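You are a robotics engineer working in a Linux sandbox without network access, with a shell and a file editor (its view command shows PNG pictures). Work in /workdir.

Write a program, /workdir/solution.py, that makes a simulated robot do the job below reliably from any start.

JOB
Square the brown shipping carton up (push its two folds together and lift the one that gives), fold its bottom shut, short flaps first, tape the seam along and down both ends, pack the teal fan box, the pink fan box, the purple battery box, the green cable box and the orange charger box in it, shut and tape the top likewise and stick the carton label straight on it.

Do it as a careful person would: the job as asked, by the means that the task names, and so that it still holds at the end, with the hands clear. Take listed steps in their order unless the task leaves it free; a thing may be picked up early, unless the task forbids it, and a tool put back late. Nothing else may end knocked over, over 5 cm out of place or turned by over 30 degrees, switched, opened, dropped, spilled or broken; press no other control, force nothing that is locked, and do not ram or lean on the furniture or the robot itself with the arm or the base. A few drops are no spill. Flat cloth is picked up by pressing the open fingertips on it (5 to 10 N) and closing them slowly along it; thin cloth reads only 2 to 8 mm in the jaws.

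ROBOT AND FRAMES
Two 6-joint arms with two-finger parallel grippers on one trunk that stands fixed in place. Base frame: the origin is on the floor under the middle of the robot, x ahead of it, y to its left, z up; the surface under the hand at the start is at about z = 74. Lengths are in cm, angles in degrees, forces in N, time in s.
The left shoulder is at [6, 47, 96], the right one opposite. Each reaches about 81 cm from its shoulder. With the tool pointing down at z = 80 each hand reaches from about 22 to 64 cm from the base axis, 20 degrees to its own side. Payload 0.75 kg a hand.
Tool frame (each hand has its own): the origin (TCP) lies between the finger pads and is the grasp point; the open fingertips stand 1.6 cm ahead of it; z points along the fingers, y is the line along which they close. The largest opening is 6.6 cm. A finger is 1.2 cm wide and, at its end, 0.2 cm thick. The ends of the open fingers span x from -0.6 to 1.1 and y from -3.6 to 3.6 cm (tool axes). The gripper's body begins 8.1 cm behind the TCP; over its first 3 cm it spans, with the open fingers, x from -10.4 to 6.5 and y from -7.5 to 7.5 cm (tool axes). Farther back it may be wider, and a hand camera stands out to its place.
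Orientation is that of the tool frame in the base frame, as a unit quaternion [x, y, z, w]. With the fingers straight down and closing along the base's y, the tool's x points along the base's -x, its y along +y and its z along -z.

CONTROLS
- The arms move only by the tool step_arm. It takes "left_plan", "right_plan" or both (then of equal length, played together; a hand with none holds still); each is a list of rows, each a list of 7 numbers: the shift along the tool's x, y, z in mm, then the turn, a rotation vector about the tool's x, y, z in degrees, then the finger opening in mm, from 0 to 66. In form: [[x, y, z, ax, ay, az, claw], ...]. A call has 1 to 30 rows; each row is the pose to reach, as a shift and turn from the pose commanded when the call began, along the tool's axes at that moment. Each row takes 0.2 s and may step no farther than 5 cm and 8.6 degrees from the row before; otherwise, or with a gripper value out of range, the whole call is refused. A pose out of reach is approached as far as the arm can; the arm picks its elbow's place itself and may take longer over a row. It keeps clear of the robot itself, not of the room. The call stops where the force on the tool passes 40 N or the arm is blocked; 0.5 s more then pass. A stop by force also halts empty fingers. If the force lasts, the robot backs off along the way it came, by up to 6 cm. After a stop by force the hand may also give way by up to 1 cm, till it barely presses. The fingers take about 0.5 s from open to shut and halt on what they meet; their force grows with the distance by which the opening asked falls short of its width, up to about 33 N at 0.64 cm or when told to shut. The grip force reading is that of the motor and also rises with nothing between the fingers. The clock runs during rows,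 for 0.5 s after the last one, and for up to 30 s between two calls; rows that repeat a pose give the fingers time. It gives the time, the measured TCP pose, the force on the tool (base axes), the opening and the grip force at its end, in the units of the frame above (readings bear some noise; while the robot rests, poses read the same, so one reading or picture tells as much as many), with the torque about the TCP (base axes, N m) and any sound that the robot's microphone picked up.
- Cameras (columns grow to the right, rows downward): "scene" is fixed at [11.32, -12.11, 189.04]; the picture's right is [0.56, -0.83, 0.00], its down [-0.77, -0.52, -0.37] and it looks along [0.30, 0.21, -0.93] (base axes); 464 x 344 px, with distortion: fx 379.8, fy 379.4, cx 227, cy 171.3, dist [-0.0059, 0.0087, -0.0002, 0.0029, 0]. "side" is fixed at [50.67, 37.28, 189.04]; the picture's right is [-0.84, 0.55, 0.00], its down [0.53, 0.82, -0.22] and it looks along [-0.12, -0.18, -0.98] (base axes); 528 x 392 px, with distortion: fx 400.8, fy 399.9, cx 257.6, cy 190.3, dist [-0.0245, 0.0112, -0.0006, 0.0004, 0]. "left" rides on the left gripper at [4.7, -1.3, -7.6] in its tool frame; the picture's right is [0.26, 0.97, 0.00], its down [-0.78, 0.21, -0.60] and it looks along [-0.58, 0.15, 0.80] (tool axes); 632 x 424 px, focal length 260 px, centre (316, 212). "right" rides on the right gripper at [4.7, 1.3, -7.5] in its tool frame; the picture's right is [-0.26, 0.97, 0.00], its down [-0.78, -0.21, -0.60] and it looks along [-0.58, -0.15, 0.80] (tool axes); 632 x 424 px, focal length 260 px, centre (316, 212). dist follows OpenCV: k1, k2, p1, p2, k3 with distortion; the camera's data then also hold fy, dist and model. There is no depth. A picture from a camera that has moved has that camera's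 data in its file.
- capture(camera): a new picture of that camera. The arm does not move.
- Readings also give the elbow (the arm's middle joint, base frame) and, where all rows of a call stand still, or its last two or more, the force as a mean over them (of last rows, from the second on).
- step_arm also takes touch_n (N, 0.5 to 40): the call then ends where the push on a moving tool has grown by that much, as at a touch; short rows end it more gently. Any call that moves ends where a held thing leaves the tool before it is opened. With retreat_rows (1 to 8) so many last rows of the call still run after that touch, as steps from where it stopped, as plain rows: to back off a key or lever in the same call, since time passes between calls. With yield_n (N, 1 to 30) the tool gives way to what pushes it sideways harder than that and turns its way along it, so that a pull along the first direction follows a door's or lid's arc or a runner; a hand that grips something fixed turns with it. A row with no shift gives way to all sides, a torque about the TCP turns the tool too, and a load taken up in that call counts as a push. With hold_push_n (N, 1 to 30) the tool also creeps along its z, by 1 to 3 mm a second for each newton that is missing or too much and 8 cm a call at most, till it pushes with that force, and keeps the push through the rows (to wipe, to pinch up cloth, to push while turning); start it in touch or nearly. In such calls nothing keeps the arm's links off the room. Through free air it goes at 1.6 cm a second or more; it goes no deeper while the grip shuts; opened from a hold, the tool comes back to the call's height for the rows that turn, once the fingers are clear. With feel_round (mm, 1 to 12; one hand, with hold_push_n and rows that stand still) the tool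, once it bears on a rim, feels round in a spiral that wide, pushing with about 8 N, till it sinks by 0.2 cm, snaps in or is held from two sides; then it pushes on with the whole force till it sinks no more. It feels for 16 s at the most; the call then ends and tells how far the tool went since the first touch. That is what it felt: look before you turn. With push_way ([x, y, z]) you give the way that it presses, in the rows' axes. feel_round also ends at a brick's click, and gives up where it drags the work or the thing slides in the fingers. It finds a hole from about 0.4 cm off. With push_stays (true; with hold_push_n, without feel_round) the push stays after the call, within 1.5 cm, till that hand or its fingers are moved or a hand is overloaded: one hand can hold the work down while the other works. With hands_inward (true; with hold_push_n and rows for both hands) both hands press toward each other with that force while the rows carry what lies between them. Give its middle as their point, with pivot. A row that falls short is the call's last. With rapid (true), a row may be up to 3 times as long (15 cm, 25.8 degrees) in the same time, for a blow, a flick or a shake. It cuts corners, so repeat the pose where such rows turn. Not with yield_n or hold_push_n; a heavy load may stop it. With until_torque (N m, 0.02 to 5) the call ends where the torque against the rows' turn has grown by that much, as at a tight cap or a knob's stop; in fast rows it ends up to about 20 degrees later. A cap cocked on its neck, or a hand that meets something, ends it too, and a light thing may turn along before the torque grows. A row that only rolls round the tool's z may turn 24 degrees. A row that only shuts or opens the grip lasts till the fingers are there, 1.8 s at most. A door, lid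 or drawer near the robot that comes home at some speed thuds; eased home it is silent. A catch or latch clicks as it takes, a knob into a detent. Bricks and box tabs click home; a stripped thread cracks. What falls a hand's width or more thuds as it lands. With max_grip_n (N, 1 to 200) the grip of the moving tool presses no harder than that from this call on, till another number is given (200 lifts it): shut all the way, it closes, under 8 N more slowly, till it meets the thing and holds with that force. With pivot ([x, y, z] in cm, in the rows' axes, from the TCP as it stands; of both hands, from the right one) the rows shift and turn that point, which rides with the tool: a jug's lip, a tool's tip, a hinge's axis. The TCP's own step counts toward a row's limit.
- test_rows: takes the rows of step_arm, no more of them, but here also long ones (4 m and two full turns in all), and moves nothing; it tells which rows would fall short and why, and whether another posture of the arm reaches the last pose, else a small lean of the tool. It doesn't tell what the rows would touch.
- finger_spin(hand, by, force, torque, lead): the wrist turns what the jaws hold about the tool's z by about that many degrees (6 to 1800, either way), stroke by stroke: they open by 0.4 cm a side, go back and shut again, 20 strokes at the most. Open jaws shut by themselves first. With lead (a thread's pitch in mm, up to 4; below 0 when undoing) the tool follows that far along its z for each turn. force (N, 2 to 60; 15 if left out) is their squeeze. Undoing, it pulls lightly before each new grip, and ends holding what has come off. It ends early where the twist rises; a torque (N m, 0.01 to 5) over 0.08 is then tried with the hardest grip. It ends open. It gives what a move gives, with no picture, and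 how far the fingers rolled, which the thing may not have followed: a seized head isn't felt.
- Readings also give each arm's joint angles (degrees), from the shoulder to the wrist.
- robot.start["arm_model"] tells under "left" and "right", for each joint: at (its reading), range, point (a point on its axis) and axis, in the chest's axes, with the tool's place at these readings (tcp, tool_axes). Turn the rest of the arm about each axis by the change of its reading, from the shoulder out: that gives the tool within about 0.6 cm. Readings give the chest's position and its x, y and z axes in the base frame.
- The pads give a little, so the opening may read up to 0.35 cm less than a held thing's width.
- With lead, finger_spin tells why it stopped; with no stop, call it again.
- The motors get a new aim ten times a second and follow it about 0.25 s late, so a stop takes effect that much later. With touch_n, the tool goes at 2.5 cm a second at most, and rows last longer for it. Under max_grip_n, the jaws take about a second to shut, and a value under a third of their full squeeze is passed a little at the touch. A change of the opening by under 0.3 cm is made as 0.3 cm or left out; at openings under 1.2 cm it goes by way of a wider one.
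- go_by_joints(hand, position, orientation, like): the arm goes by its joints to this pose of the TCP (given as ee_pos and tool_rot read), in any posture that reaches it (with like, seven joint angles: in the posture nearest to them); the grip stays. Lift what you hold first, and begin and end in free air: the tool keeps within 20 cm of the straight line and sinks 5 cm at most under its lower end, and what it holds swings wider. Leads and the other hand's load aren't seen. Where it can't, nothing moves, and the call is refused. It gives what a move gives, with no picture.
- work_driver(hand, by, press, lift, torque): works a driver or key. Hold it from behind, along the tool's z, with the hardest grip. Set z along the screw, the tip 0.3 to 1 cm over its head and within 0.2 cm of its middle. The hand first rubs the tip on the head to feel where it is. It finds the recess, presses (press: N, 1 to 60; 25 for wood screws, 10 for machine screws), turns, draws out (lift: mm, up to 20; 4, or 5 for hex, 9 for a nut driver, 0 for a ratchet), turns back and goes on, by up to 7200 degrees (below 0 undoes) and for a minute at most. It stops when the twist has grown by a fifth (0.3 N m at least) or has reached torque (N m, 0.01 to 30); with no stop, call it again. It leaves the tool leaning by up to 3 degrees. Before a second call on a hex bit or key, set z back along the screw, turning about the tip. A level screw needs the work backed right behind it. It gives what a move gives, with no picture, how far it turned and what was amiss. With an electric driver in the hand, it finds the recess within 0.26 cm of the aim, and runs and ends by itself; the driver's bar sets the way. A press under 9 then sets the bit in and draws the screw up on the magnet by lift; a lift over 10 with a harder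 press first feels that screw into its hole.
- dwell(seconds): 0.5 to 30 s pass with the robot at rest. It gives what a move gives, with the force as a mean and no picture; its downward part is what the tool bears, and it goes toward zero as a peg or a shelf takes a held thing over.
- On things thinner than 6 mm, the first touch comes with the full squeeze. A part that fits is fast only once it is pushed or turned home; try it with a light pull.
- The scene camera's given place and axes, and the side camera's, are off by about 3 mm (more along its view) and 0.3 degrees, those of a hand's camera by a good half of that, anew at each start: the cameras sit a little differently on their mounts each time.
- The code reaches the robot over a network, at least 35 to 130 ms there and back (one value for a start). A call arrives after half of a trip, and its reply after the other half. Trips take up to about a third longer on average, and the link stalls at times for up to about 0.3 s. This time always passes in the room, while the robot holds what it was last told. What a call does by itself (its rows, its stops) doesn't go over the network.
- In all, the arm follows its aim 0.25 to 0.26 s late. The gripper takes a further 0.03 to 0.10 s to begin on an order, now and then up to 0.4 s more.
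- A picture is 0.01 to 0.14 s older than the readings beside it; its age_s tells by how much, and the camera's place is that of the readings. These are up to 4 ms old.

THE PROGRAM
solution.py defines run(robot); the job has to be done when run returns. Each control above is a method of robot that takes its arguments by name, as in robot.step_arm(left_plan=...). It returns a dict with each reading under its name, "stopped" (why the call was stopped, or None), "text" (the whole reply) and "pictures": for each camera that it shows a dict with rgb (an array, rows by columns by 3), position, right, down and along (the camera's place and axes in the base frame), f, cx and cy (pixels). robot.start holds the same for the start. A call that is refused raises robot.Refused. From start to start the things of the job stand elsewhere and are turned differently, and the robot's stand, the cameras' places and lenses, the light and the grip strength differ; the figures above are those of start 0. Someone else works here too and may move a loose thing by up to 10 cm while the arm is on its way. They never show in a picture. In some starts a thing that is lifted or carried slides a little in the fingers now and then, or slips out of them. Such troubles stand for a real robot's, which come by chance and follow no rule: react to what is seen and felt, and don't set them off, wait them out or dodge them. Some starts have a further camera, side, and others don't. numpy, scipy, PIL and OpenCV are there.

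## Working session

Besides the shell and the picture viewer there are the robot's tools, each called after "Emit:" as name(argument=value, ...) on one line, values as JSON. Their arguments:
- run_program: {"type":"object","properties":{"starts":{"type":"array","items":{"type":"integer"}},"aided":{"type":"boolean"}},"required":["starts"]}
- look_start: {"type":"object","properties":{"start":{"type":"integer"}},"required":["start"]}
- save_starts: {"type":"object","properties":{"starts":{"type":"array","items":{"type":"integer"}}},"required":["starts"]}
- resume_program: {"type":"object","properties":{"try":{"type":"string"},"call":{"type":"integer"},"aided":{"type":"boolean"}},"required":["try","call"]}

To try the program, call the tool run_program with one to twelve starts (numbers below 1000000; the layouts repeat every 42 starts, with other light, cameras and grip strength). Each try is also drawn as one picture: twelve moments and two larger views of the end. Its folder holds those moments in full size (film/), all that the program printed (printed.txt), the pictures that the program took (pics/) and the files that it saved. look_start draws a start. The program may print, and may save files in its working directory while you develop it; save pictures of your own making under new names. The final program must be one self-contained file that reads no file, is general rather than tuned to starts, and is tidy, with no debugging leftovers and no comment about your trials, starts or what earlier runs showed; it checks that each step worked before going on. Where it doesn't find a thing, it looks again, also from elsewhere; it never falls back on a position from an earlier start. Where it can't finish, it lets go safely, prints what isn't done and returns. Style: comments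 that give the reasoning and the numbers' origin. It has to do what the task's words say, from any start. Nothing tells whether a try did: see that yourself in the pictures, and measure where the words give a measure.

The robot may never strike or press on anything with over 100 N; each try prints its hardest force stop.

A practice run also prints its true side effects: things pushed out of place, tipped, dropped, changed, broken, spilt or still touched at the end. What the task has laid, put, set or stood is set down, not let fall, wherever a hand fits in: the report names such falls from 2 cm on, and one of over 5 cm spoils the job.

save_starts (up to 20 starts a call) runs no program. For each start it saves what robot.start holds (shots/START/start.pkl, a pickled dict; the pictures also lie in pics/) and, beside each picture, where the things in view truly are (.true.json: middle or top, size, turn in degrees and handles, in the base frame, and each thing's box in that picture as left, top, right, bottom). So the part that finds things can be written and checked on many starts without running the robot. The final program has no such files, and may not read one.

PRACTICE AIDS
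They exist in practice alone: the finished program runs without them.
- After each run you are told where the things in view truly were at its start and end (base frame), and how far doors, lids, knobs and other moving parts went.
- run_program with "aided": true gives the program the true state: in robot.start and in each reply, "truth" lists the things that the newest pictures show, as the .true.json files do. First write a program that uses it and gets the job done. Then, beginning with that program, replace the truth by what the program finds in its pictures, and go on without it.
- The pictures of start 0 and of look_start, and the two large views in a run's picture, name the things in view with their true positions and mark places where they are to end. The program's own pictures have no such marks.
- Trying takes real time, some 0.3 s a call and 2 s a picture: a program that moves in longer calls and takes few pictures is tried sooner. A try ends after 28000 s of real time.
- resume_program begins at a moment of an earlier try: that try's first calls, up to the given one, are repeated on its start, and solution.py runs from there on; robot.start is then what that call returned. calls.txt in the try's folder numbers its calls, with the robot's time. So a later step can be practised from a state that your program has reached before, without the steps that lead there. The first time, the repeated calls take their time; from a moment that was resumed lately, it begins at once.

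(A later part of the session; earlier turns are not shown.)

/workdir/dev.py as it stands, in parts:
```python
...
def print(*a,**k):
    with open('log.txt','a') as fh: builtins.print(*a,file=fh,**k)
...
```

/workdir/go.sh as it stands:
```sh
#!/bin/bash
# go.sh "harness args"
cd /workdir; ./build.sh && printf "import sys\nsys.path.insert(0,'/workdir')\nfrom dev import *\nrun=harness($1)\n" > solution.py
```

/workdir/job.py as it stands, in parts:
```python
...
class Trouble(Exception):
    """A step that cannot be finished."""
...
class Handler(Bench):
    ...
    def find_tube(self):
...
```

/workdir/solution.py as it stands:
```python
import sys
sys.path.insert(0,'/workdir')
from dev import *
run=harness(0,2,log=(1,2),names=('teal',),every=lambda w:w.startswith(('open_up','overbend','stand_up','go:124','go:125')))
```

Emit:
run_program(starts=[252,294,336,378,212,249], aided=true)

```text
start 252: the program ran to its end; ended at 142 s after 80 calls; force stops 0; side effects: none; picture: runs/175_start252/film.png
truly, at the start (base frame, cm): teal fan box middle [38.7, 37.8, 77.3], turned -7.0 degrees; brown shipping carton inside top [36.4, 18.0, 83.3], turned -93.0 degrees; pink fan box middle [48.0, 48.9, 77.3], turned 175.0 degrees; purple battery box middle [23.4, 54.9, 75.2], turned -101.0 degrees; green cable box middle [45.4, 59.1, 75.2], turned 5.0 degrees; orange charger box middle [31.3, 58.6, 75.7], turned -82.0 degrees; carton label middle [45.5, -39.3, 81.5], turned -68.0 degrees; brown shipping carton back bottom flap middle [30.4, 0.3, 75.2], turned to 0.0 degrees (shut 90.0, open 0.0); brown shipping carton back wall middle [40.0, -0.2, 75.2], turned to 178.0 degrees (shut 90.0, open 0.0); brown shipping carton front bottom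 flap middle [31.3, 18.2, 74.2], turned to 0.0 degrees (shut 90.0, open 0.0); brown shipping carton left bottom flap middle [31.8, 21.7, 74.9], turned to 0.0 degrees (shut 90.0, open 0.0); brown shipping carton back top flap middle [49.6, -0.7, 75.2], turned to 0.0 degrees (shut 90.0, open 0.0); brown shipping carton left wall middle [41.1, 21.3, 74.9], turned to 2.0 degrees (shut 90.0, open 0.0); red tape gun middle [39.1, -21.9, 76.9], turned 2.0 degrees; brown shipping carton front top flap middle [50.5, 17.3, 74.2], turned to 0.0 degrees (shut 90.0, open 0.0); brown shipping carton left top flap middle [50.3, 20.8, 74.9], turned to 0.0 degrees (shut 90.0, open 0.0)
truly, at the end (base frame, cm): brown shipping carton middle [24.4, 4.2, 88.1], turned -90.0 degrees; teal fan box middle [38.7, 39.8, 77.3], turned 0.0 degrees; brown shipping carton inside top [33.6, 4.2, 92.6], turned -90.0 degrees; pink fan box middle [48.0, 48.9, 77.3], turned 175.0 degrees; purple battery box middle [23.4, 54.9, 75.2], turned -101.0 degrees; green cable box middle [45.4, 59.1, 75.2], turned 5.0 degrees; orange charger box middle [31.3, 58.6, 75.7], turned -82.0 degrees; carton label middle [45.5, -39.3, 81.5], turned -68.0 degrees; brown shipping carton right bottom flap middle [33.6, -8.4, 97.4], turned to -0.3 degrees (shut 90.0, open 0.0); brown shipping carton left bottom flap middle [33.6, 17.0, 97.4], turned to -0.5 degrees (shut 90.0, open 0.0); brown shipping carton right wall middle [33.6, -8.4, 88.1], turned to 90.2 degrees (shut 90.0, open 0.0); brown shipping carton left wall middle [33.6, 17.0, 88.1], turned to 90.2 degrees (shut 90.0, open 0.0); brown shipping carton front bottom flap middle [24.4, 4.2, 97.8], turned to 0.0 degrees (shut 90.0, open 0.0); brown shipping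 carton back bottom flap middle [42.9, 4.3, 97.8], turned to -1.4 degrees (shut 90.0, open 0.0); brown shipping carton right top flap middle [33.6, -8.4, 78.9], turned to -0.0 degrees (shut 90.0, open 0.0); brown shipping carton left top flap middle [33.6, 17.0, 78.9], turned to 0.0 degrees (shut 90.0, open 0.0)
truly, parts that move: brown shipping carton back bottom flap turns from 90 (shut) to 0 (open) degrees: 0 at the start, -1.4 to 0 on the way, -1.4 at the end; brown shipping carton back wall turns from 90 (shut) to 0 (open) degrees: 178 at the start, 45 to 178 on the way, 89.8 at the end; brown shipping carton front bottom flap turns from 90 (shut) to 0 (open) degrees: 0 at the start, 0 to 0 on the way, 0 at the end; brown shipping carton left bottom flap turns from 90 (shut) to 0 (open) degrees: 0 at the start, -0.5 to 0 on the way, -0.5 at the end; brown shipping carton back top flap turns from 90 (shut) to 0 (open) degrees: 0 at the start, 0 to 0 on the way, 0 at the end; brown shipping carton left wall turns from 90 (shut) to 0 (open) degrees: 2 at the start, 2 to 135 on the way, 90.2 at the end; brown shipping carton front top flap turns from 90 (shut) to 0 (open) degrees: 0 at the start, 0 to 0.2 on the way, 0.2 at the end; brown shipping carton left top flap turns from 90 (shut) to 0 (open) degrees: 0 at the start, 0 to 0 on the way, 0 at the end

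start 294: the program ran to its end; ended at 133 s after 78 calls; force stops 0; side effects: none; picture: runs/175_start294/film.png
truly, at the start (base frame, cm): brown shipping carton middle [40.9, 17.8, 74.2], turned -93.0 degrees; teal fan box middle [38.7, 37.8, 77.3], turned -7.0 degrees; brown shipping carton inside top [36.4, 18.0, 83.3], turned -93.0 degrees; pink fan box middle [48.0, 48.9, 77.3], turned 175.0 degrees; purple battery box middle [23.4, 54.9, 75.2], turned -101.0 degrees; green cable box middle [45.4, 59.1, 75.2], turned 5.0 degrees; orange charger box middle [31.3, 58.6, 75.7], turned -82.0 degrees; carton label middle [45.5, -39.3, 81.5], turned -68.0 degrees; brown shipping carton back bottom flap middle [30.4, 0.3, 75.2], turned to 0.0 degrees (shut 90.0, open 0.0); brown shipping carton back wall middle [40.0, -0.2, 75.2], turned to 178.0 degrees (shut 90.0, open 0.0); brown shipping carton front bottom flap middle [31.3, 18.2, 74.2], turned to 0.0 degrees (shut 90.0, open 0.0); brown shipping carton back top flap middle [49.6, -0.7, 75.2], turned to 0.0 degrees (shut 90.0, open 0.0); brown shipping carton left bottom flap middle [31.8, 21.7, 74.9], turned to 0.0 degrees (shut 90.0, open 0.0); brown shipping carton left wall middle [41.1, 21.3, 74.9], turned to 2.0 degrees (shut 90.0, open 0.0); red tape gun middle [39.1, -21.9, 76.9], turned 2.0 degrees; brown shipping carton front top flap middle [50.5, 17.3, 74.2], turned to 0.0 degrees (shut 90.0, open 0.0)
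truly, at the end (base frame, cm): brown shipping carton middle [24.6, 3.9, 88.1], turned -89.0 degrees; teal fan box middle [38.6, 39.8, 77.3], turned -2.0 degrees; brown shipping carton inside top [33.8, 4.1, 92.6], turned -89.0 degrees; pink fan box middle [48.0, 48.9, 77.3], turned 175.0 degrees; purple battery box middle [23.4, 54.9, 75.2], turned -101.0 degrees; green cable box middle [45.4, 59.1, 75.2], turned 5.0 degrees; orange charger box middle [31.3, 58.6, 75.7], turned -82.0 degrees; carton label middle [45.5, -39.3, 81.5], turned -68.0 degrees; brown shipping carton right bottom flap middle [34.0, -8.8, 97.4], turned to -0.0 degrees (shut 90.0, open 0.0); brown shipping carton left bottom flap middle [33.6, 16.6, 97.4], turned to -0.1 degrees (shut 90.0, open 0.0); brown shipping carton right wall middle [34.1, -8.8, 88.1], turned to 88.8 degrees (shut 90.0, open 0.0); brown shipping carton left wall middle [33.6, 16.6, 88.1], turned to 88.8 degrees (shut 90.0, open 0.0); brown shipping carton front bottom flap middle [24.6, 3.9, 97.8], turned to 0.2 degrees (shut 90.0, open 0.0); brown shipping carton back bottom flap middle [43.0, 3.9, 97.8], turned to -0.4 degrees (shut 90.0, open 0.0); brown shipping carton right top flap middle [34.0, -8.8, 78.9], turned to -0.0 degrees (shut 90.0, open 0.0); brown shipping carton left top flap middle [33.6, 16.6, 78.9], turned to 0.0 degrees (shut 90.0, open 0.0)
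truly, parts that move: brown shipping carton back bottom flap turns from 90 (shut) to 0 (open) degrees: 0 at the start, -0.4 to 0 on the way, -0.4 at the end; brown shipping carton back wall turns from 90 (shut) to 0 (open) degrees: 178 at the start, 45 to 178 on the way, 91.2 at the end; brown shipping carton front bottom flap turns from 90 (shut) to 0 (open) degrees: 0 at the start, 0 to 0.2 on the way, 0.2 at the end; brown shipping carton back top flap turns from 90 (shut) to 0 (open) degrees: 0 at the start, 0 to 0 on the way, 0 at the end; brown shipping carton left bottom flap turns from 90 (shut) to 0 (open) degrees: 0 at the start, -1.4 to 0.2 on the way, -0.1 at the end; brown shipping carton left wall turns from 90 (shut) to 0 (open) degrees: 2 at the start, 2 to 135 on the way, 88.8 at the end; brown shipping carton front top flap turns from 90 (shut) to 0 (open) degrees: 0 at the start, 0 to 0.1 on the way, 0.1 at the end; brown shipping carton left top flap turns from 90 (shut) to 0 (open) degrees: 0 at the start, 0 to 0 on the way, 0 at the end

start 336: the program ran to its end; ended at 140 s after 79 calls; force stops 0; side effects: none; picture: runs/175_start336/film.png
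truly, at the start (base frame, cm): brown shipping carton middle [40.9, 17.8, 74.2], turned -93.0 degrees; teal fan box middle [38.7, 37.8, 77.3], turned -7.0 degrees; brown shipping carton inside top [36.4, 18.0, 83.3], turned -93.0 degrees; pink fan box middle [48.0, 48.9, 77.3], turned 175.0 degrees; purple battery box middle [23.4, 54.9, 75.2], turned -101.0 degrees; green cable box middle [45.4, 59.1, 75.2], turned 5.0 degrees; orange charger box middle [31.3, 58.6, 75.7], turned -82.0 degrees; carton label middle [45.5, -39.3, 81.5], turned -68.0 degrees; brown shipping carton back bottom flap middle [30.4, 0.3, 75.2], turned to 0.0 degrees (shut 90.0, open 0.0); brown shipping carton back wall middle [40.0, -0.2, 75.2], turned to 178.0 degrees (shut 90.0, open 0.0); brown shipping carton front bottom flap middle [31.3, 18.2, 74.2], turned to 0.0 degrees (shut 90.0, open 0.0); brown shipping carton left bottom flap middle [31.8, 21.7, 74.9], turned to 0.0 degrees (shut 90.0, open 0.0); brown shipping carton back top flap middle [49.6, -0.7, 75.2], turned to 0.0 degrees (shut 90.0, open 0.0); brown shipping carton left wall middle [41.1, 21.3, 74.9], turned to 2.0 degrees (shut 90.0, open 0.0); red tape gun middle [39.1, -21.9, 76.9], turned 2.0 degrees; brown shipping carton front top flap middle [50.5, 17.3, 74.2], turned to 0.0 degrees (shut 90.0, open 0.0)
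truly, at the end (base frame, cm): brown shipping carton middle [24.5, 4.6, 88.1], turned -91.0 degrees; teal fan box middle [38.6, 39.7, 77.3], turned 0.0 degrees; brown shipping carton inside top [33.7, 4.5, 92.6], turned -91.0 degrees; pink fan box middle [48.0, 48.9, 77.3], turned 175.0 degrees; purple battery box middle [23.4, 54.9, 75.2], turned -101.0 degrees; green cable box middle [45.4, 59.1, 75.2], turned 5.0 degrees; orange charger box middle [31.3, 58.6, 75.7], turned -82.0 degrees; carton label middle [45.5, -39.3, 81.5], turned -68.0 degrees; brown shipping carton left bottom flap middle [33.9, 17.2, 97.4], turned to -0.4 degrees (shut 90.0, open 0.0); brown shipping carton right bottom flap middle [33.5, -8.2, 97.4], turned to -0.4 degrees (shut 90.0, open 0.0); brown shipping carton left wall middle [33.9, 17.2, 88.1], turned to 90.3 degrees (shut 90.0, open 0.0); brown shipping carton right wall middle [33.5, -8.2, 88.1], turned to 90.3 degrees (shut 90.0, open 0.0); brown shipping carton front bottom flap middle [24.5, 4.6, 97.8], turned to 0.0 degrees (shut 90.0, open 0.0); brown shipping carton back bottom flap middle [43.0, 4.4, 97.8], turned to -1.3 degrees (shut 90.0, open 0.0); brown shipping carton right top flap middle [33.5, -8.2, 78.9], turned to 0.1 degrees (shut 90.0, open 0.0); brown shipping carton left top flap middle [33.9, 17.2, 78.9], turned to 0.0 degrees (shut 90.0, open 0.0)
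truly, parts that move: brown shipping carton back bottom flap turns from 90 (shut) to 0 (open) degrees: 0 at the start, -1.3 to 0 on the way, -1.3 at the end; brown shipping carton back wall turns from 90 (shut) to 0 (open) degrees: 178 at the start, 45 to 178 on the way, 89.7 at the end; brown shipping carton front bottom flap turns from 90 (shut) to 0 (open) degrees: 0 at the start, 0 to 0 on the way, 0 at the end; brown shipping carton left bottom flap turns from 90 (shut) to 0 (open) degrees: 0 at the start, -1.4 to 0 on the way, -0.4 at the end; brown shipping carton back top flap turns from 90 (shut) to 0 (open) degrees: 0 at the start, 0 to 0 on the way, 0 at the end; brown shipping carton left wall turns from 90 (shut) to 0 (open) degrees: 2 at the start, 2 to 135 on the way, 90.3 at the end; brown shipping carton front top flap turns from 90 (shut) to 0 (open) degrees: 0 at the start, 0 to 0.2 on the way, 0.2 at the end; brown shipping carton left top flap turns from 90 (shut) to 0 (open) degrees: 0 at the start, 0 to 0 on the way, 0 at the end

start 378: the program ran to its end; ended at 141 s after 79 calls; force stops 0; side effects: none; picture: runs/175_start378/film.png
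truly, at the start (base frame, cm): brown shipping carton middle [40.9, 17.8, 74.2], turned -93.0 degrees; teal fan box middle [38.7, 37.8, 77.3], turned -7.0 degrees; brown shipping carton inside top [36.4, 18.0, 83.3], turned -93.0 degrees; pink fan box middle [48.0, 48.9, 77.3], turned 175.0 degrees; purple battery box middle [23.4, 54.9, 75.2], turned -101.0 degrees; green cable box middle [45.4, 59.1, 75.2], turned 5.0 degrees; orange charger box middle [31.3, 58.6, 75.7], turned -82.0 degrees; carton label middle [45.5, -39.3, 81.5], turned -68.0 degrees; brown shipping carton back bottom flap middle [30.4, 0.3, 75.2], turned to 0.0 degrees (shut 90.0, open 0.0); brown shipping carton right bottom flap middle [30.6, -3.3, 74.5], turned to -0.0 degrees (shut 90.0, open 0.0); brown shipping carton back wall middle [40.0, -0.2, 75.2], turned to 178.0 degrees (shut 90.0, open 0.0); brown shipping carton right wall middle [39.8, -3.7, 74.5], turned to 2.0 degrees (shut 90.0, open 0.0); brown shipping carton front bottom flap middle [31.3, 18.2, 74.2], turned to 0.0 degrees (shut 90.0, open 0.0); brown shipping carton back top flap middle [49.6, -0.7, 75.2], turned to 0.0 degrees (shut 90.0, open 0.0); brown shipping carton left bottom flap middle [31.8, 21.7, 74.9], turned to 0.0 degrees (shut 90.0, open 0.0); red tape gun middle [39.1, -21.9, 76.9], turned 2.0 degrees
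truly, at the end (base frame, cm): brown shipping carton middle [24.6, 4.1, 88.1], turned -89.0 degrees; teal fan box middle [38.6, 39.9, 77.3], turned -1.0 degrees; brown shipping carton inside top [33.8, 4.2, 92.6], turned -89.0 degrees; pink fan box middle [48.0, 48.9, 77.3], turned 175.0 degrees; purple battery box middle [23.4, 54.9, 75.2], turned -101.0 degrees; green cable box middle [45.4, 59.1, 75.2], turned 5.0 degrees; orange charger box middle [31.3, 58.6, 75.7], turned -82.0 degrees; carton label middle [45.5, -39.3, 81.5], turned -68.0 degrees; brown shipping carton left bottom flap middle [33.6, 16.9, 97.4], turned to -0.5 degrees (shut 90.0, open 0.0); brown shipping carton right bottom flap middle [33.9, -8.5, 97.4], turned to 0.3 degrees (shut 90.0, open 0.0); brown shipping carton right wall middle [33.9, -8.5, 88.1], turned to 89.7 degrees (shut 90.0, open 0.0); brown shipping carton left wall middle [33.6, 16.9, 88.1], turned to 89.7 degrees (shut 90.0, open 0.0); brown shipping carton front bottom flap middle [24.6, 4.1, 97.8], turned to 0.0 degrees (shut 90.0, open 0.0); brown shipping carton back bottom flap middle [43.0, 4.3, 97.8], turned to -0.9 degrees (shut 90.0, open 0.0); brown shipping carton right top flap middle [33.9, -8.5, 78.9], turned to 0.0 degrees (shut 90.0, open 0.0); brown shipping carton left top flap middle [33.6, 16.9, 78.9], turned to 0.0 degrees (shut 90.0, open 0.0)
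truly, parts that move: brown shipping carton back bottom flap turns from 90 (shut) to 0 (open) degrees: 0 at the start, -0.9 to 0 on the way, -0.9 at the end; brown shipping carton right bottom flap turns from 90 (shut) to 0 (open) degrees: -0 at the start, -0.8 to 0.9 on the way, 0.3 at the end; brown shipping carton back wall turns from 90 (shut) to 0 (open) degrees: 178 at the start, 45 to 178 on the way, 90.3 at the end; brown shipping carton right wall turns from 90 (shut) to 0 (open) degrees: 2 at the start, 2 to 135 on the way, 89.7 at the end; brown shipping carton front bottom flap turns from 90 (shut) to 0 (open) degrees: 0 at the start, 0 to 0 on the way, 0 at the end; brown shipping carton back top flap turns from 90 (shut) to 0 (open) degrees: 0 at the start, 0 to 0 on the way, 0 at the end; brown shipping carton left bottom flap turns from 90 (shut) to 0 (open) degrees: 0 at the start, -1.3 to 0 on the way, -0.5 at the end; brown shipping carton left wall turns from 90 (shut) to 0 (open) degrees: 2 at the start, 2 to 135 on the way, 89.7 at the end

start 212: the program ran to its end; ended at 130 s after 78 calls; force stops 0; side effects: none; picture: runs/175_start212/film.png
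truly, at the start (base frame, cm): brown shipping carton middle [39.0, 14.0, 74.2], turned -90.0 degrees; teal fan box middle [48.0, 33.5, 77.3], turned 0.0 degrees; brown shipping carton inside top [34.5, 14.0, 83.3], turned -90.0 degrees; pink fan box middle [48.0, 43.0, 77.3], turned 2.0 degrees; purple battery box middle [31.0, 32.2, 75.2], turned 0.0 degrees; green cable box middle [31.0, 39.2, 75.2], turned -3.0 degrees; orange charger box middle [42.7, 51.8, 75.7], turned -175.0 degrees; carton label middle [49.5, -39.0, 81.5], turned -90.0 degrees; brown shipping carton back bottom flap middle [29.4, -4.0, 75.2], turned to 0.0 degrees (shut 90.0, open 0.0); brown shipping carton back wall middle [39.0, -4.0, 75.2], turned to 178.0 degrees (shut 90.0, open 0.0); brown shipping carton front bottom flap middle [29.4, 14.0, 74.2], turned to 0.0 degrees (shut 90.0, open 0.0); brown shipping carton left bottom flap middle [29.8, 17.5, 74.9], turned to 0.0 degrees (shut 90.0, open 0.0); brown shipping carton left wall middle [39.0, 17.5, 74.9], turned to 2.0 degrees (shut 90.0, open 0.0); brown shipping carton back top flap middle [48.6, -4.0, 75.2], turned to 0.0 degrees (shut 90.0, open 0.0); brown shipping carton front top flap middle [48.6, 14.0, 74.2], turned to 0.0 degrees (shut 90.0, open 0.0); brown shipping carton left top flap middle [48.2, 17.5, 74.9], turned to 0.0 degrees (shut 90.0, open 0.0)
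truly, at the end (base frame, cm): brown shipping carton middle [25.0, 4.4, 88.1], turned -91.0 degrees; teal fan box middle [48.0, 33.5, 77.3], turned 0.0 degrees; brown shipping carton inside top [34.2, 4.3, 92.6], turned -91.0 degrees; pink fan box middle [48.0, 43.0, 77.3], turned 2.0 degrees; purple battery box middle [31.0, 32.2, 75.2], turned 0.0 degrees; green cable box middle [31.0, 39.2, 75.2], turned -3.0 degrees; orange charger box middle [42.7, 51.8, 75.7], turned -175.0 degrees; carton label middle [49.5, -39.0, 81.5], turned -90.0 degrees; brown shipping carton left bottom flap middle [34.4, 17.0, 97.4], turned to 0.4 degrees (shut 90.0, open 0.0); brown shipping carton right bottom flap middle [34.0, -8.3, 97.4], turned to -0.2 degrees (shut 90.0, open 0.0); brown shipping carton left wall middle [34.4, 17.1, 88.1], turned to 90.4 degrees (shut 90.0, open 0.0); brown shipping carton right wall middle [34.0, -8.3, 88.1], turned to 90.4 degrees (shut 90.0, open 0.0); brown shipping carton front bottom flap middle [25.0, 4.4, 97.8], turned to 0.1 degrees (shut 90.0, open 0.0); brown shipping carton back bottom flap middle [43.5, 4.3, 97.8], turned to -1.3 degrees (shut 90.0, open 0.0); brown shipping carton left top flap middle [34.4, 17.1, 78.9], turned to 0.0 degrees (shut 90.0, open 0.0); brown shipping carton right top flap middle [34.0, -8.3, 78.9], turned to -0.0 degrees (shut 90.0, open 0.0)
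truly, parts that move: brown shipping carton back bottom flap turns from 90 (shut) to 0 (open) degrees: 0 at the start, -1.3 to 0 on the way, -1.3 at the end; brown shipping carton back wall turns from 90 (shut) to 0 (open) degrees: 178 at the start, 45 to 178 on the way, 89.6 at the end; brown shipping carton front bottom flap turns from 90 (shut) to 0 (open) degrees: 0 at the start, 0 to 0.1 on the way, 0.1 at the end; brown shipping carton left bottom flap turns from 90 (shut) to 0 (open) degrees: 0 at the start, -1.1 to 0.4 on the way, 0.4 at the end; brown shipping carton left wall turns from 90 (shut) to 0 (open) degrees: 2 at the start, 2 to 135 on the way, 90.4 at the end; brown shipping carton back top flap turns from 90 (shut) to 0 (open) degrees: 0 at the start, 0 to 0 on the way, 0 at the end; brown shipping carton front top flap turns from 90 (shut) to 0 (open) degrees: 0 at the start, 0 to 1.2 on the way, 1.2 at the end; brown shipping carton left top flap turns from 90 (shut) to 0 (open) degrees: 0 at the start, 0 to 0 on the way, 0 at the end

start 249: the program ran to its end; ended at 147 s after 86 calls; force stops 0; side effects: none; picture: runs/175_start249/film.png
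truly, at the start (base frame, cm): brown shipping carton middle [30.8, 12.2, 74.2], turned -79.0 degrees; teal fan box middle [47.5, 32.4, 77.3], turned -171.0 degrees; brown shipping carton inside top [26.4, 11.4, 83.3], turned -79.0 degrees; pink fan box middle [48.0, 43.0, 77.3], turned 2.0 degrees; purple battery box middle [35.1, 54.5, 75.2], turned 20.0 degrees; green cable box middle [33.2, 36.1, 75.2], turned -80.0 degrees; orange charger box middle [45.2, 52.0, 75.7], turned -83.0 degrees; carton label middle [62.4, -36.9, 81.5], turned -122.0 degrees; brown shipping carton back wall middle [34.2, -5.5, 75.2], turned to 178.0 degrees (shut 90.0, open 0.0); brown shipping carton back bottom flap middle [24.7, -7.3, 75.2], turned to 0.0 degrees (shut 90.0, open 0.0); brown shipping carton front bottom flap middle [21.3, 10.4, 74.2], turned to 0.0 degrees (shut 90.0, open 0.0); brown shipping carton left wall middle [30.2, 15.6, 74.9], turned to 2.0 degrees (shut 90.0, open 0.0); brown shipping carton left bottom flap middle [21.1, 13.9, 74.9], turned to 0.0 degrees (shut 90.0, open 0.0); brown shipping carton back top flap middle [43.6, -3.7, 75.2], turned to 0.0 degrees (shut 90.0, open 0.0); brown shipping carton front top flap middle [40.3, 14.0, 74.2], turned to 0.0 degrees (shut 90.0, open 0.0); brown shipping carton left top flap middle [39.2, 17.4, 74.9], turned to 0.0 degrees (shut 90.0, open 0.0)
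truly, at the end (base frame, cm): brown shipping carton middle [25.4, 4.0, 88.1], turned -90.0 degrees; teal fan box middle [47.5, 32.4, 77.3], turned -171.0 degrees; brown shipping carton inside top [34.5, 4.0, 92.6], turned -90.0 degrees; pink fan box middle [48.0, 43.0, 77.3], turned 2.0 degrees; purple battery box middle [35.1, 54.5, 75.2], turned 20.0 degrees; green cable box middle [33.2, 36.1, 75.2], turned -80.0 degrees; orange charger box middle [45.2, 52.0, 75.7], turned -83.0 degrees; carton label middle [62.4, -36.9, 81.5], turned -122.0 degrees; brown shipping carton right bottom flap middle [34.5, -8.8, 97.4], turned to -0.6 degrees (shut 90.0, open 0.0); brown shipping carton left bottom flap middle [34.6, 16.6, 97.4], turned to 0.2 degrees (shut 90.0, open 0.0); brown shipping carton right wall middle [34.5, -8.8, 88.1], turned to 89.2 degrees (shut 90.0, open 0.0); brown shipping carton left wall middle [34.6, 16.6, 88.1], turned to 89.2 degrees (shut 90.0, open 0.0); brown shipping carton front bottom flap middle [25.4, 4.0, 97.8], turned to 0.1 degrees (shut 90.0, open 0.0); brown shipping carton back bottom flap middle [43.8, 3.7, 97.8], turned to -1.4 degrees (shut 90.0, open 0.0); brown shipping carton right top flap middle [34.5, -8.8, 78.9], turned to 0.0 degrees (shut 90.0, open 0.0); brown shipping carton left top flap middle [34.6, 16.6, 78.9], turned to 0.0 degrees (shut 90.0, open 0.0)
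truly, parts that move: brown shipping carton back wall turns from 90 (shut) to 0 (open) degrees: 178 at the start, 45 to 178 on the way, 90.8 at the end; brown shipping carton back bottom flap turns from 90 (shut) to 0 (open) degrees: 0 at the start, -1.4 to 0 on the way, -1.4 at the end; brown shipping carton front bottom flap turns from 90 (shut) to 0 (open) degrees: 0 at the start, 0 to 0.1 on the way, 0.1 at the end; brown shipping carton left wall turns from 90 (shut) to 0 (open) degrees: 2 at the start, 2 to 135 on the way, 89.2 at the end; brown shipping carton left bottom flap turns from 90 (shut) to 0 (open) degrees: 0 at the start, -0.4 to 0.3 on the way, 0.2 at the end; brown shipping carton back top flap turns from 90 (shut) to 0 (open) degrees: 0 at the start, 0 to 0 on the way, 0 at the end; brown shipping carton front top flap turns from 90 (shut) to 0 (open) degrees: 0 at the start, 0 to 0.2 on the way, 0.2 at the end; brown shipping carton left top flap turns from 90 (shut) to 0 (open) degrees: 0 at the start, 0 to 0 on the way, 0 at the end
```

```bash
cd /workdir && for d in runs/175_*; do echo "== $d"; grep -E "open_up|tube|stand_up|go:12" $d/log.txt | sed 's/ o[0-9.]*//g' | cut -c1-170 | sed -n '3,8p'; grep -E "^tube" $d/log.txt | head -1; grep -E "stand_up" $d/log.txt | head -1 | cut -c1-150; done
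```

```text
== runs/175_start212
#50pen_up:1144 L e[0.0 0.0 -0.0] F[-0 -0 2] R e[-0.1 -0.1 0.0] F[0 -1 3] | bw171 lw9 teal[48.0 33.5 77.3]0/0
#51pen_up:1149 L e[0.4 0.5 -0.2] F[0 8 -1] R e[0.5 -0.2 0.0] F[-4 -11 2] | bw97 ftf1 lw83 teal[48.0 33.5 77.3]0/0
#52pen_up:1153 R e[0.3 -0.2 -0.2] F[-1 -6 16] | bw96 ftf1 lw84 teal[48.0 33.5 77.3]0/0
#53pen_up:1155 L e[-0.1 0.3 -0.2] F[0 -1 -3] | bw95 lw85 teal[48.0 33.5 77.3]0/0
tube [39.1  3.7 -0.3 91.7]
tube [39.1  3.7 -0.3 91.7]
tube [39.1  3.7 -0.3 91.7]
#69 stand_up:1252 L e[0.1 -0.0 0.0] F[-1 2 1] o0.3 R e[0.1 0.0 -0.0] F[-1 -3 3] o0.3 | C[39.7 3.7 74.2]-90/0 lbf-1 rbf-1 teal[48.0 33.5 77.3]0/0
== runs/175_start249
#58pen_up:1144 L e[-0.0 -0.1 0.1] F[1 -0 2] R e[-0.2 -0.0 -0.1] F[-1 -1 2] | bw170 lw10 teal[47.5 32.4 77.3]-171/0
#59pen_up:1149 L e[0.5 0.4 -0.1] F[1 9 2] R e[0.4 -0.3 0.1] F[-4 -11 1] | bw96 lw84 teal[47.5 32.4 77.3]-171/0
#60pen_up:1153 R e[0.3 -0.3 0.1] F[-0 -6 18] | bw95 lw85 teal[47.5 32.4 77.3]-171/0
#61pen_up:1155 L e[-0.2 0.3 -0.4] F[0 -1 -3] | bw95 lw85 teal[47.5 32.4 77.3]-171/0
tube [33.6  3.6  0.6 91.6]
tube [33.6  3.6  0.6 91.6]
tube [33.6  3.6  0.6 91.6]
#77 stand_up:1252 L e[0.2 -0.0 -0.0] F[-0 0 2] o0.2 R e[0.2 0.0 0.2] F[-0 1 0] o0.3 | C[34.4 3.6 74.2]-90/0 teal[47.5 32.4 77.3]-171/0
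== runs/175_start252
#52pen_up:1144 L e[0.1 -0.0 0.1] F[1 0 1] R e[0.1 -0.1 0.1] F[-0 0 2] | bw171 lw9 rw9 teal[38.7 39.8 77.3]0/0
#53pen_up:1149 L e[0.5 0.4 -0.3] F[1 7 0] R e[0.4 -0.1 -0.1] F[-6 -10 1] | bw97 lw83 rw83 teal[38.7 39.8 77.3]0/0
#54pen_up:1153 R e[0.4 -0.1 -0.3] F[-2 -7 13] | bw96 lw84 rw84 teal[38.7 39.8 77.3]0/0
#55pen_up:1155 L e[-0.0 0.3 -0.6] F[1 0 -2] | bw96 lw84 rw84 teal[38.7 39.8 77.3]0/0
tube [40.6  3.5 -2.4 90.7]
tube [40.6  3.5 -2.4 90.7]
tube [40.6  3.5 -2.4 90.7]
#71 stand_up:1252 L e[0.1 -0.1 0.2] F[0 0 1] o0.3 R e[0.0 0.1 -0.2] F[0 -3 2] o0.3 | C[40.8 3.5 74.2]-93/0 bbf-1 rbf-2 teal[38.7 39.8 77.3]0/0
== runs/175_start294
#50pen_up:1144 L e[0.1 0.0 0.1] F[0 -0 2] R e[-0.1 0.2 -0.1] F[1 1 2] | bw171 lw9 rw9 teal[38.6 39.8 77.3]-2/0
#51pen_up:1149 L e[0.6 0.3 -0.3] F[1 5 -1] R e[0.1 -0.2 0.1] F[-5 -10 1] | bw97 lw83 rw83 teal[38.6 39.8 77.3]-2/0
#52pen_up:1153 R e[0.1 -0.2 -0.2] F[-2 -4 14] | bw96 lw84 rw84 teal[38.6 39.8 77.3]-2/0
#53pen_up:1155 L e[0.2 0.2 -0.5] F[0 -1 -3] | bw96 lw84 rw84 teal[38.6 39.8 77.3]-2/0
tube [41.   3.7 -2.6 91.9]
tube [41.   3.7 -2.6 91.9]
tube [41.   3.7 -2.6 91.9]
#69 stand_up:1252 L e[0.1 -0.0 -0.0] F[0 1 2] o0.2 R e[0.2 0.1 -0.1] F[-0 -2 2] o0.3 | C[41.1 3.9 74.2]-92/0 lbf-1 rbf-1 teal[38.6 39.8 77.3]-2/0
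== runs/175_start336
#51pen_up:1144 L e[0.1 -0.0 0.1] F[1 -0 2] R e[-0.0 -0.1 0.1] F[-0 0 2] | bw171 lw9 rw9 teal[38.6 39.7 77.3]0/0
#52pen_up:1149 L e[0.3 0.3 -0.1] F[0 4 -1] R e[-0.0 -0.2 -0.1] F[-5 -10 -0] | bw96 lw84 rw84 teal[38.6 39.7 77.3]0/0
#53pen_up:1153 R e[0.1 -0.1 -0.2] F[-1 -6 16] | bw95 lw85 rw85 teal[38.6 39.7 77.3]0/0
#54pen_up:1155 L e[-0.1 0.3 -0.4] F[1 -1 -4] | bw95 lw85 rw85 teal[38.6 39.7 77.3]0/0
tube [40.9  3.5 -3.5 91.1]
tube [40.9  3.5 -3.5 91.2]
tube [40.9  3.5 -3.5 91.1]
#70 stand_up:1252 L e[0.2 -0.0 0.1] F[-1 1 1] o0.2 R e[-0.1 -0.0 0.1] F[-1 -2 1] o0.2 | C[40.9 3.5 74.2]-94/0 lbf-1 rbf-2 teal[38.6 39.7 77.3]0/0
== runs/175_start378
#51pen_up:1144 L e[-0.3 0.0 -0.2] F[-2 2 2] R e[0.1 0.1 0.0] F[1 1 1] | bw171 lw9 rw9 teal[38.6 39.9 77.3]-1/0
#52pen_up:1149 L e[0.3 0.4 -0.2] F[1 6 -1] R e[0.2 -0.2 -0.1] F[-4 -11 2] | bw96 lw84 rw84 teal[38.6 39.9 77.3]-1/0
#53pen_up:1153 R e[0.1 -0.1 -0.2] F[-2 -6 16] | bw96 lw84 rw84 teal[38.6 39.9 77.3]-1/0
#54pen_up:1155 L e[0.2 0.3 -0.5] F[0 -0 -3] | bw96 lw84 rw84 teal[38.6 39.9 77.3]-1/0
tube [40.9  3.9 -2.8 92.1]
tube [40.9  3.9 -2.8 92.1]
tube [40.9  3.9 -2.8 92.1]
#70 stand_up:1252 L e[0.1 -0.1 -0.1] F[-1 3 2] o0.3 R e[0.2 0.1 -0.1] F[-0 -3 2] o0.3 | C[40.9 4.0 74.2]-93/0 lbf-1 rbf-1 teal[38.6 39.9 77.3]-1/0
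```

```bash
cd /workdir && cat >> dev.py <<'E'
def short_once(J):
    """first overbend stops short; on odd start calls the leaning tube is gripped as it is"""
    ob=job.Handler.overbend; n=[0]; ls=np.linspace
    def o2(self,start):
        n[0]+=1
        if n[0]>1: return ob(self,start)
        def l2(a,b,*r,**k): return ls(124 if a==135 else a,126 if b==137 else b,*r,**k)
        np.linspace=l2
        try: ob(self,start)
        finally: np.linspace=ls
        if J.eyes.robot.start['right_ee_pos'][0]>0 and 'side' in J.eyes.robot.start['pictures']:
            job.Handler.square=lambda self: self.find_tube()
            print('taken as it is'); self.find_tube(); raise Trouble('test')
    job.Handler.overbend=o2
E
./go.sh "0,3,pre=short_once,log=(1,2),names=('teal',),every=lambda w:w.startswith(('overbend','stand_up'))"; cat src/9_label.py
```

```text
# ---------------------------------------------------------------------------------------------
# The label
# ---------------------------------------------------------------------------------------------

HELD = LABEL_SIZE[0] / 2 - 1.6  # from its middle to the fingertips, within the 2.4 cm that overhang the feeder
LABEL_ASIDE = 4.6  # from the seam to its middle: the leaflet shows it centred on a long flap
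STUCK_LABEL = replace(LABEL, paint=(("white",), ("table", "brown")), parts=(block(LABEL_SIZE, (0, 0, TOP)),))


class Labeller(Packer):

    def take_label(self):
        """Pinches its free end, as level as the tape gun and the robot's base plate allow, and peels it off."""
        right = self.right

        def hover(label):
            self.label = label
            return right.reaching(looking(label(0, 0, LABEL_HEIGHT), label.axes @ DOWN, 24))

        def station(dip, claw, back=0.0, height=0.0):
            return Way(self.label(-HELD - back, 0, LABEL_HEIGHT + height), self.label.axes @ pointing(0, dip, 90), claw,
                       cocked=True)

        def cost(dip):
            way = station(dip, 3, 3)
            if any(right.solve(station(dip, 3, back, height), spare=2) is None for back, height in ((0, 0), (3, 8))):
                return np.inf
            return dip + 30 * max(1 - clearance(way.tcp, way.axes, BASE + gun_blocks(self.gun)), 0)

        self.approach(right, LABEL, self.label, hover, self.seek_label)
        dip = min(range(25, 56, 5), key=cost)
        self.move({right: station(dip, 3, 3, 8)}, swing=True)
        self.move({right: station(dip, 3, 3)}, step=2)
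        self.arms.settle(right, within=0.12)
        # The hand rises as it shuts, or the upper fingertip would come down on the feeder's edge.
        self.move({right: [station(dip, 3), station(dip, 1.8, 0, 0.3), station(dip, 0, 0, 0.9)]}, step=1, hold=4, touching=True)
        self.move({right: [station(dip, 0, 0.5, 2), station(dip, 0, 3, 6)]}, step=0.7)
        self.move({right: station(25, 0, 5, 14)}, step=1.5)

    def over_flap(self, height, back=0.0, claw=0.0):
        """The label's held end over its place. At a dip of 25 degrees the lower finger lies almost flat."""
        twist = rot(Y, self.twist)
        return Way(self.carton(LABEL_ASIDE, -HELD - back, TOP + height), self.carton.axes @ pointing(90, 25, 90) @ twist.T,
                   claw, cocked=True)

    def aim_label(self):
        """Holds the label over the carton and turns it straight; tells whether there is one in the fingers."""
        def shape(along, across, twist, droop):
            axes = self.carton.axes @ rot(Z, 90) @ rot(Y, droop) @ rot(Z, twist)
            return [self.right.here().point + (block(LABEL_SIZE) + (HELD + along, across, 0)) @ axes.T]

        self.twist = 0.0
        self.move({self.right: self.over_flap(9),
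                   self.left: looking(self.carton(LABEL_ASIDE, 0, TOP + 5), pointing(-90, 70), 22)}, swing=True)
        for _ in range(3):
            self.arms.settle(self.right)
            views = [self.eyes.hand(self.left)]
            numbers = fit(views, STUCK_LABEL.paint, shape, (0, 0, 0, 39), (1, 1.5, 20, 5))
            share, area = evidence(views, STUCK_LABEL.paint, shape(*numbers))
            print('label', np.round(numbers, 1), share, area)
            if share < 0.7 or area < 40:
                return False
            if abs(numbers[2]) < 2:
                break
            self.twist += numbers[2]
            self.move({self.right: self.over_flap(9)})
        return True

    def lay_label(self):
        """The free end goes down first. The left hand holds it there while the right one draws away, then smooths it."""
        left, right = self.both

        def pressing(y, height, claw, down=0.0, along=0.0):
            return Way(self.carton(LABEL_ASIDE, y, TOP + height), self.carton.axes @ pointing(-90, 65), claw,
                       self.carton.axes @ vec(0, along, -down))

        for _ in range(3):
            self.take_label()
            if self.aim_label():
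                break
            self.withdraw(*self.both)
        else:
            raise Trouble("the label does not come off its feeder")
        self.move({right: self.over_flap(0.6)}, step=0.8, touching=True)
        self.move({left: pressing(3, 4, 4)}, swing=True)
        self.move({left: pressing(3, 0, 4, 8)}, step=1)
        self.move({right: [self.over_flap(1, 0, 1), self.over_flap(1, 1.5, 1), self.over_flap(1.2, 4, 1),
                           self.over_flap(8, 8, 1)]}, step=0.7)
        self.withdraw(right)
        self.hold_down(right, TOP)
        for claw in (0.8, 3.2, 5.6):
            for way, friction in ((-1, -6), (1, 4)):  # from the middle out; fingertips that lead rub harder
                self.move({left: [left.way.shifted(1.2 * Z, push=0 * Z), pressing(-way, 1.2, claw), pressing(-way, 0, claw, 5),
                                  *(pressing(y, 0, claw, 5, friction) for y in (0, 5.2 * way))]}, step=0.8)
        self.move({left: pressing(5, 5, OPEN)})
        self.release(right)

    def label_skew(self):
        """How far the label on the carton is turned from its edges; None if there is none on it."""
        views = self.find_carton(carton(TOP), *self.both)
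        aim = self.carton.moved(LABEL_ASIDE, 0, 90)
        label = STUCK_LABEL.refine(views, aim)
        print('stuck', label and (self.carton.local(label()), wrap(label.yaw - self.carton.yaw - 90, 180)))
        return abs(wrap(label.yaw - aim.yaw, 180)) if label and label.distance(aim) < 4 else None

    def stick_label(self):
        if self.label_skew() is None:
            self.lay_label()
        skew = self.label_skew()
        if skew is None or skew > 6:
            raise Trouble("no label lies straight on the carton")
```

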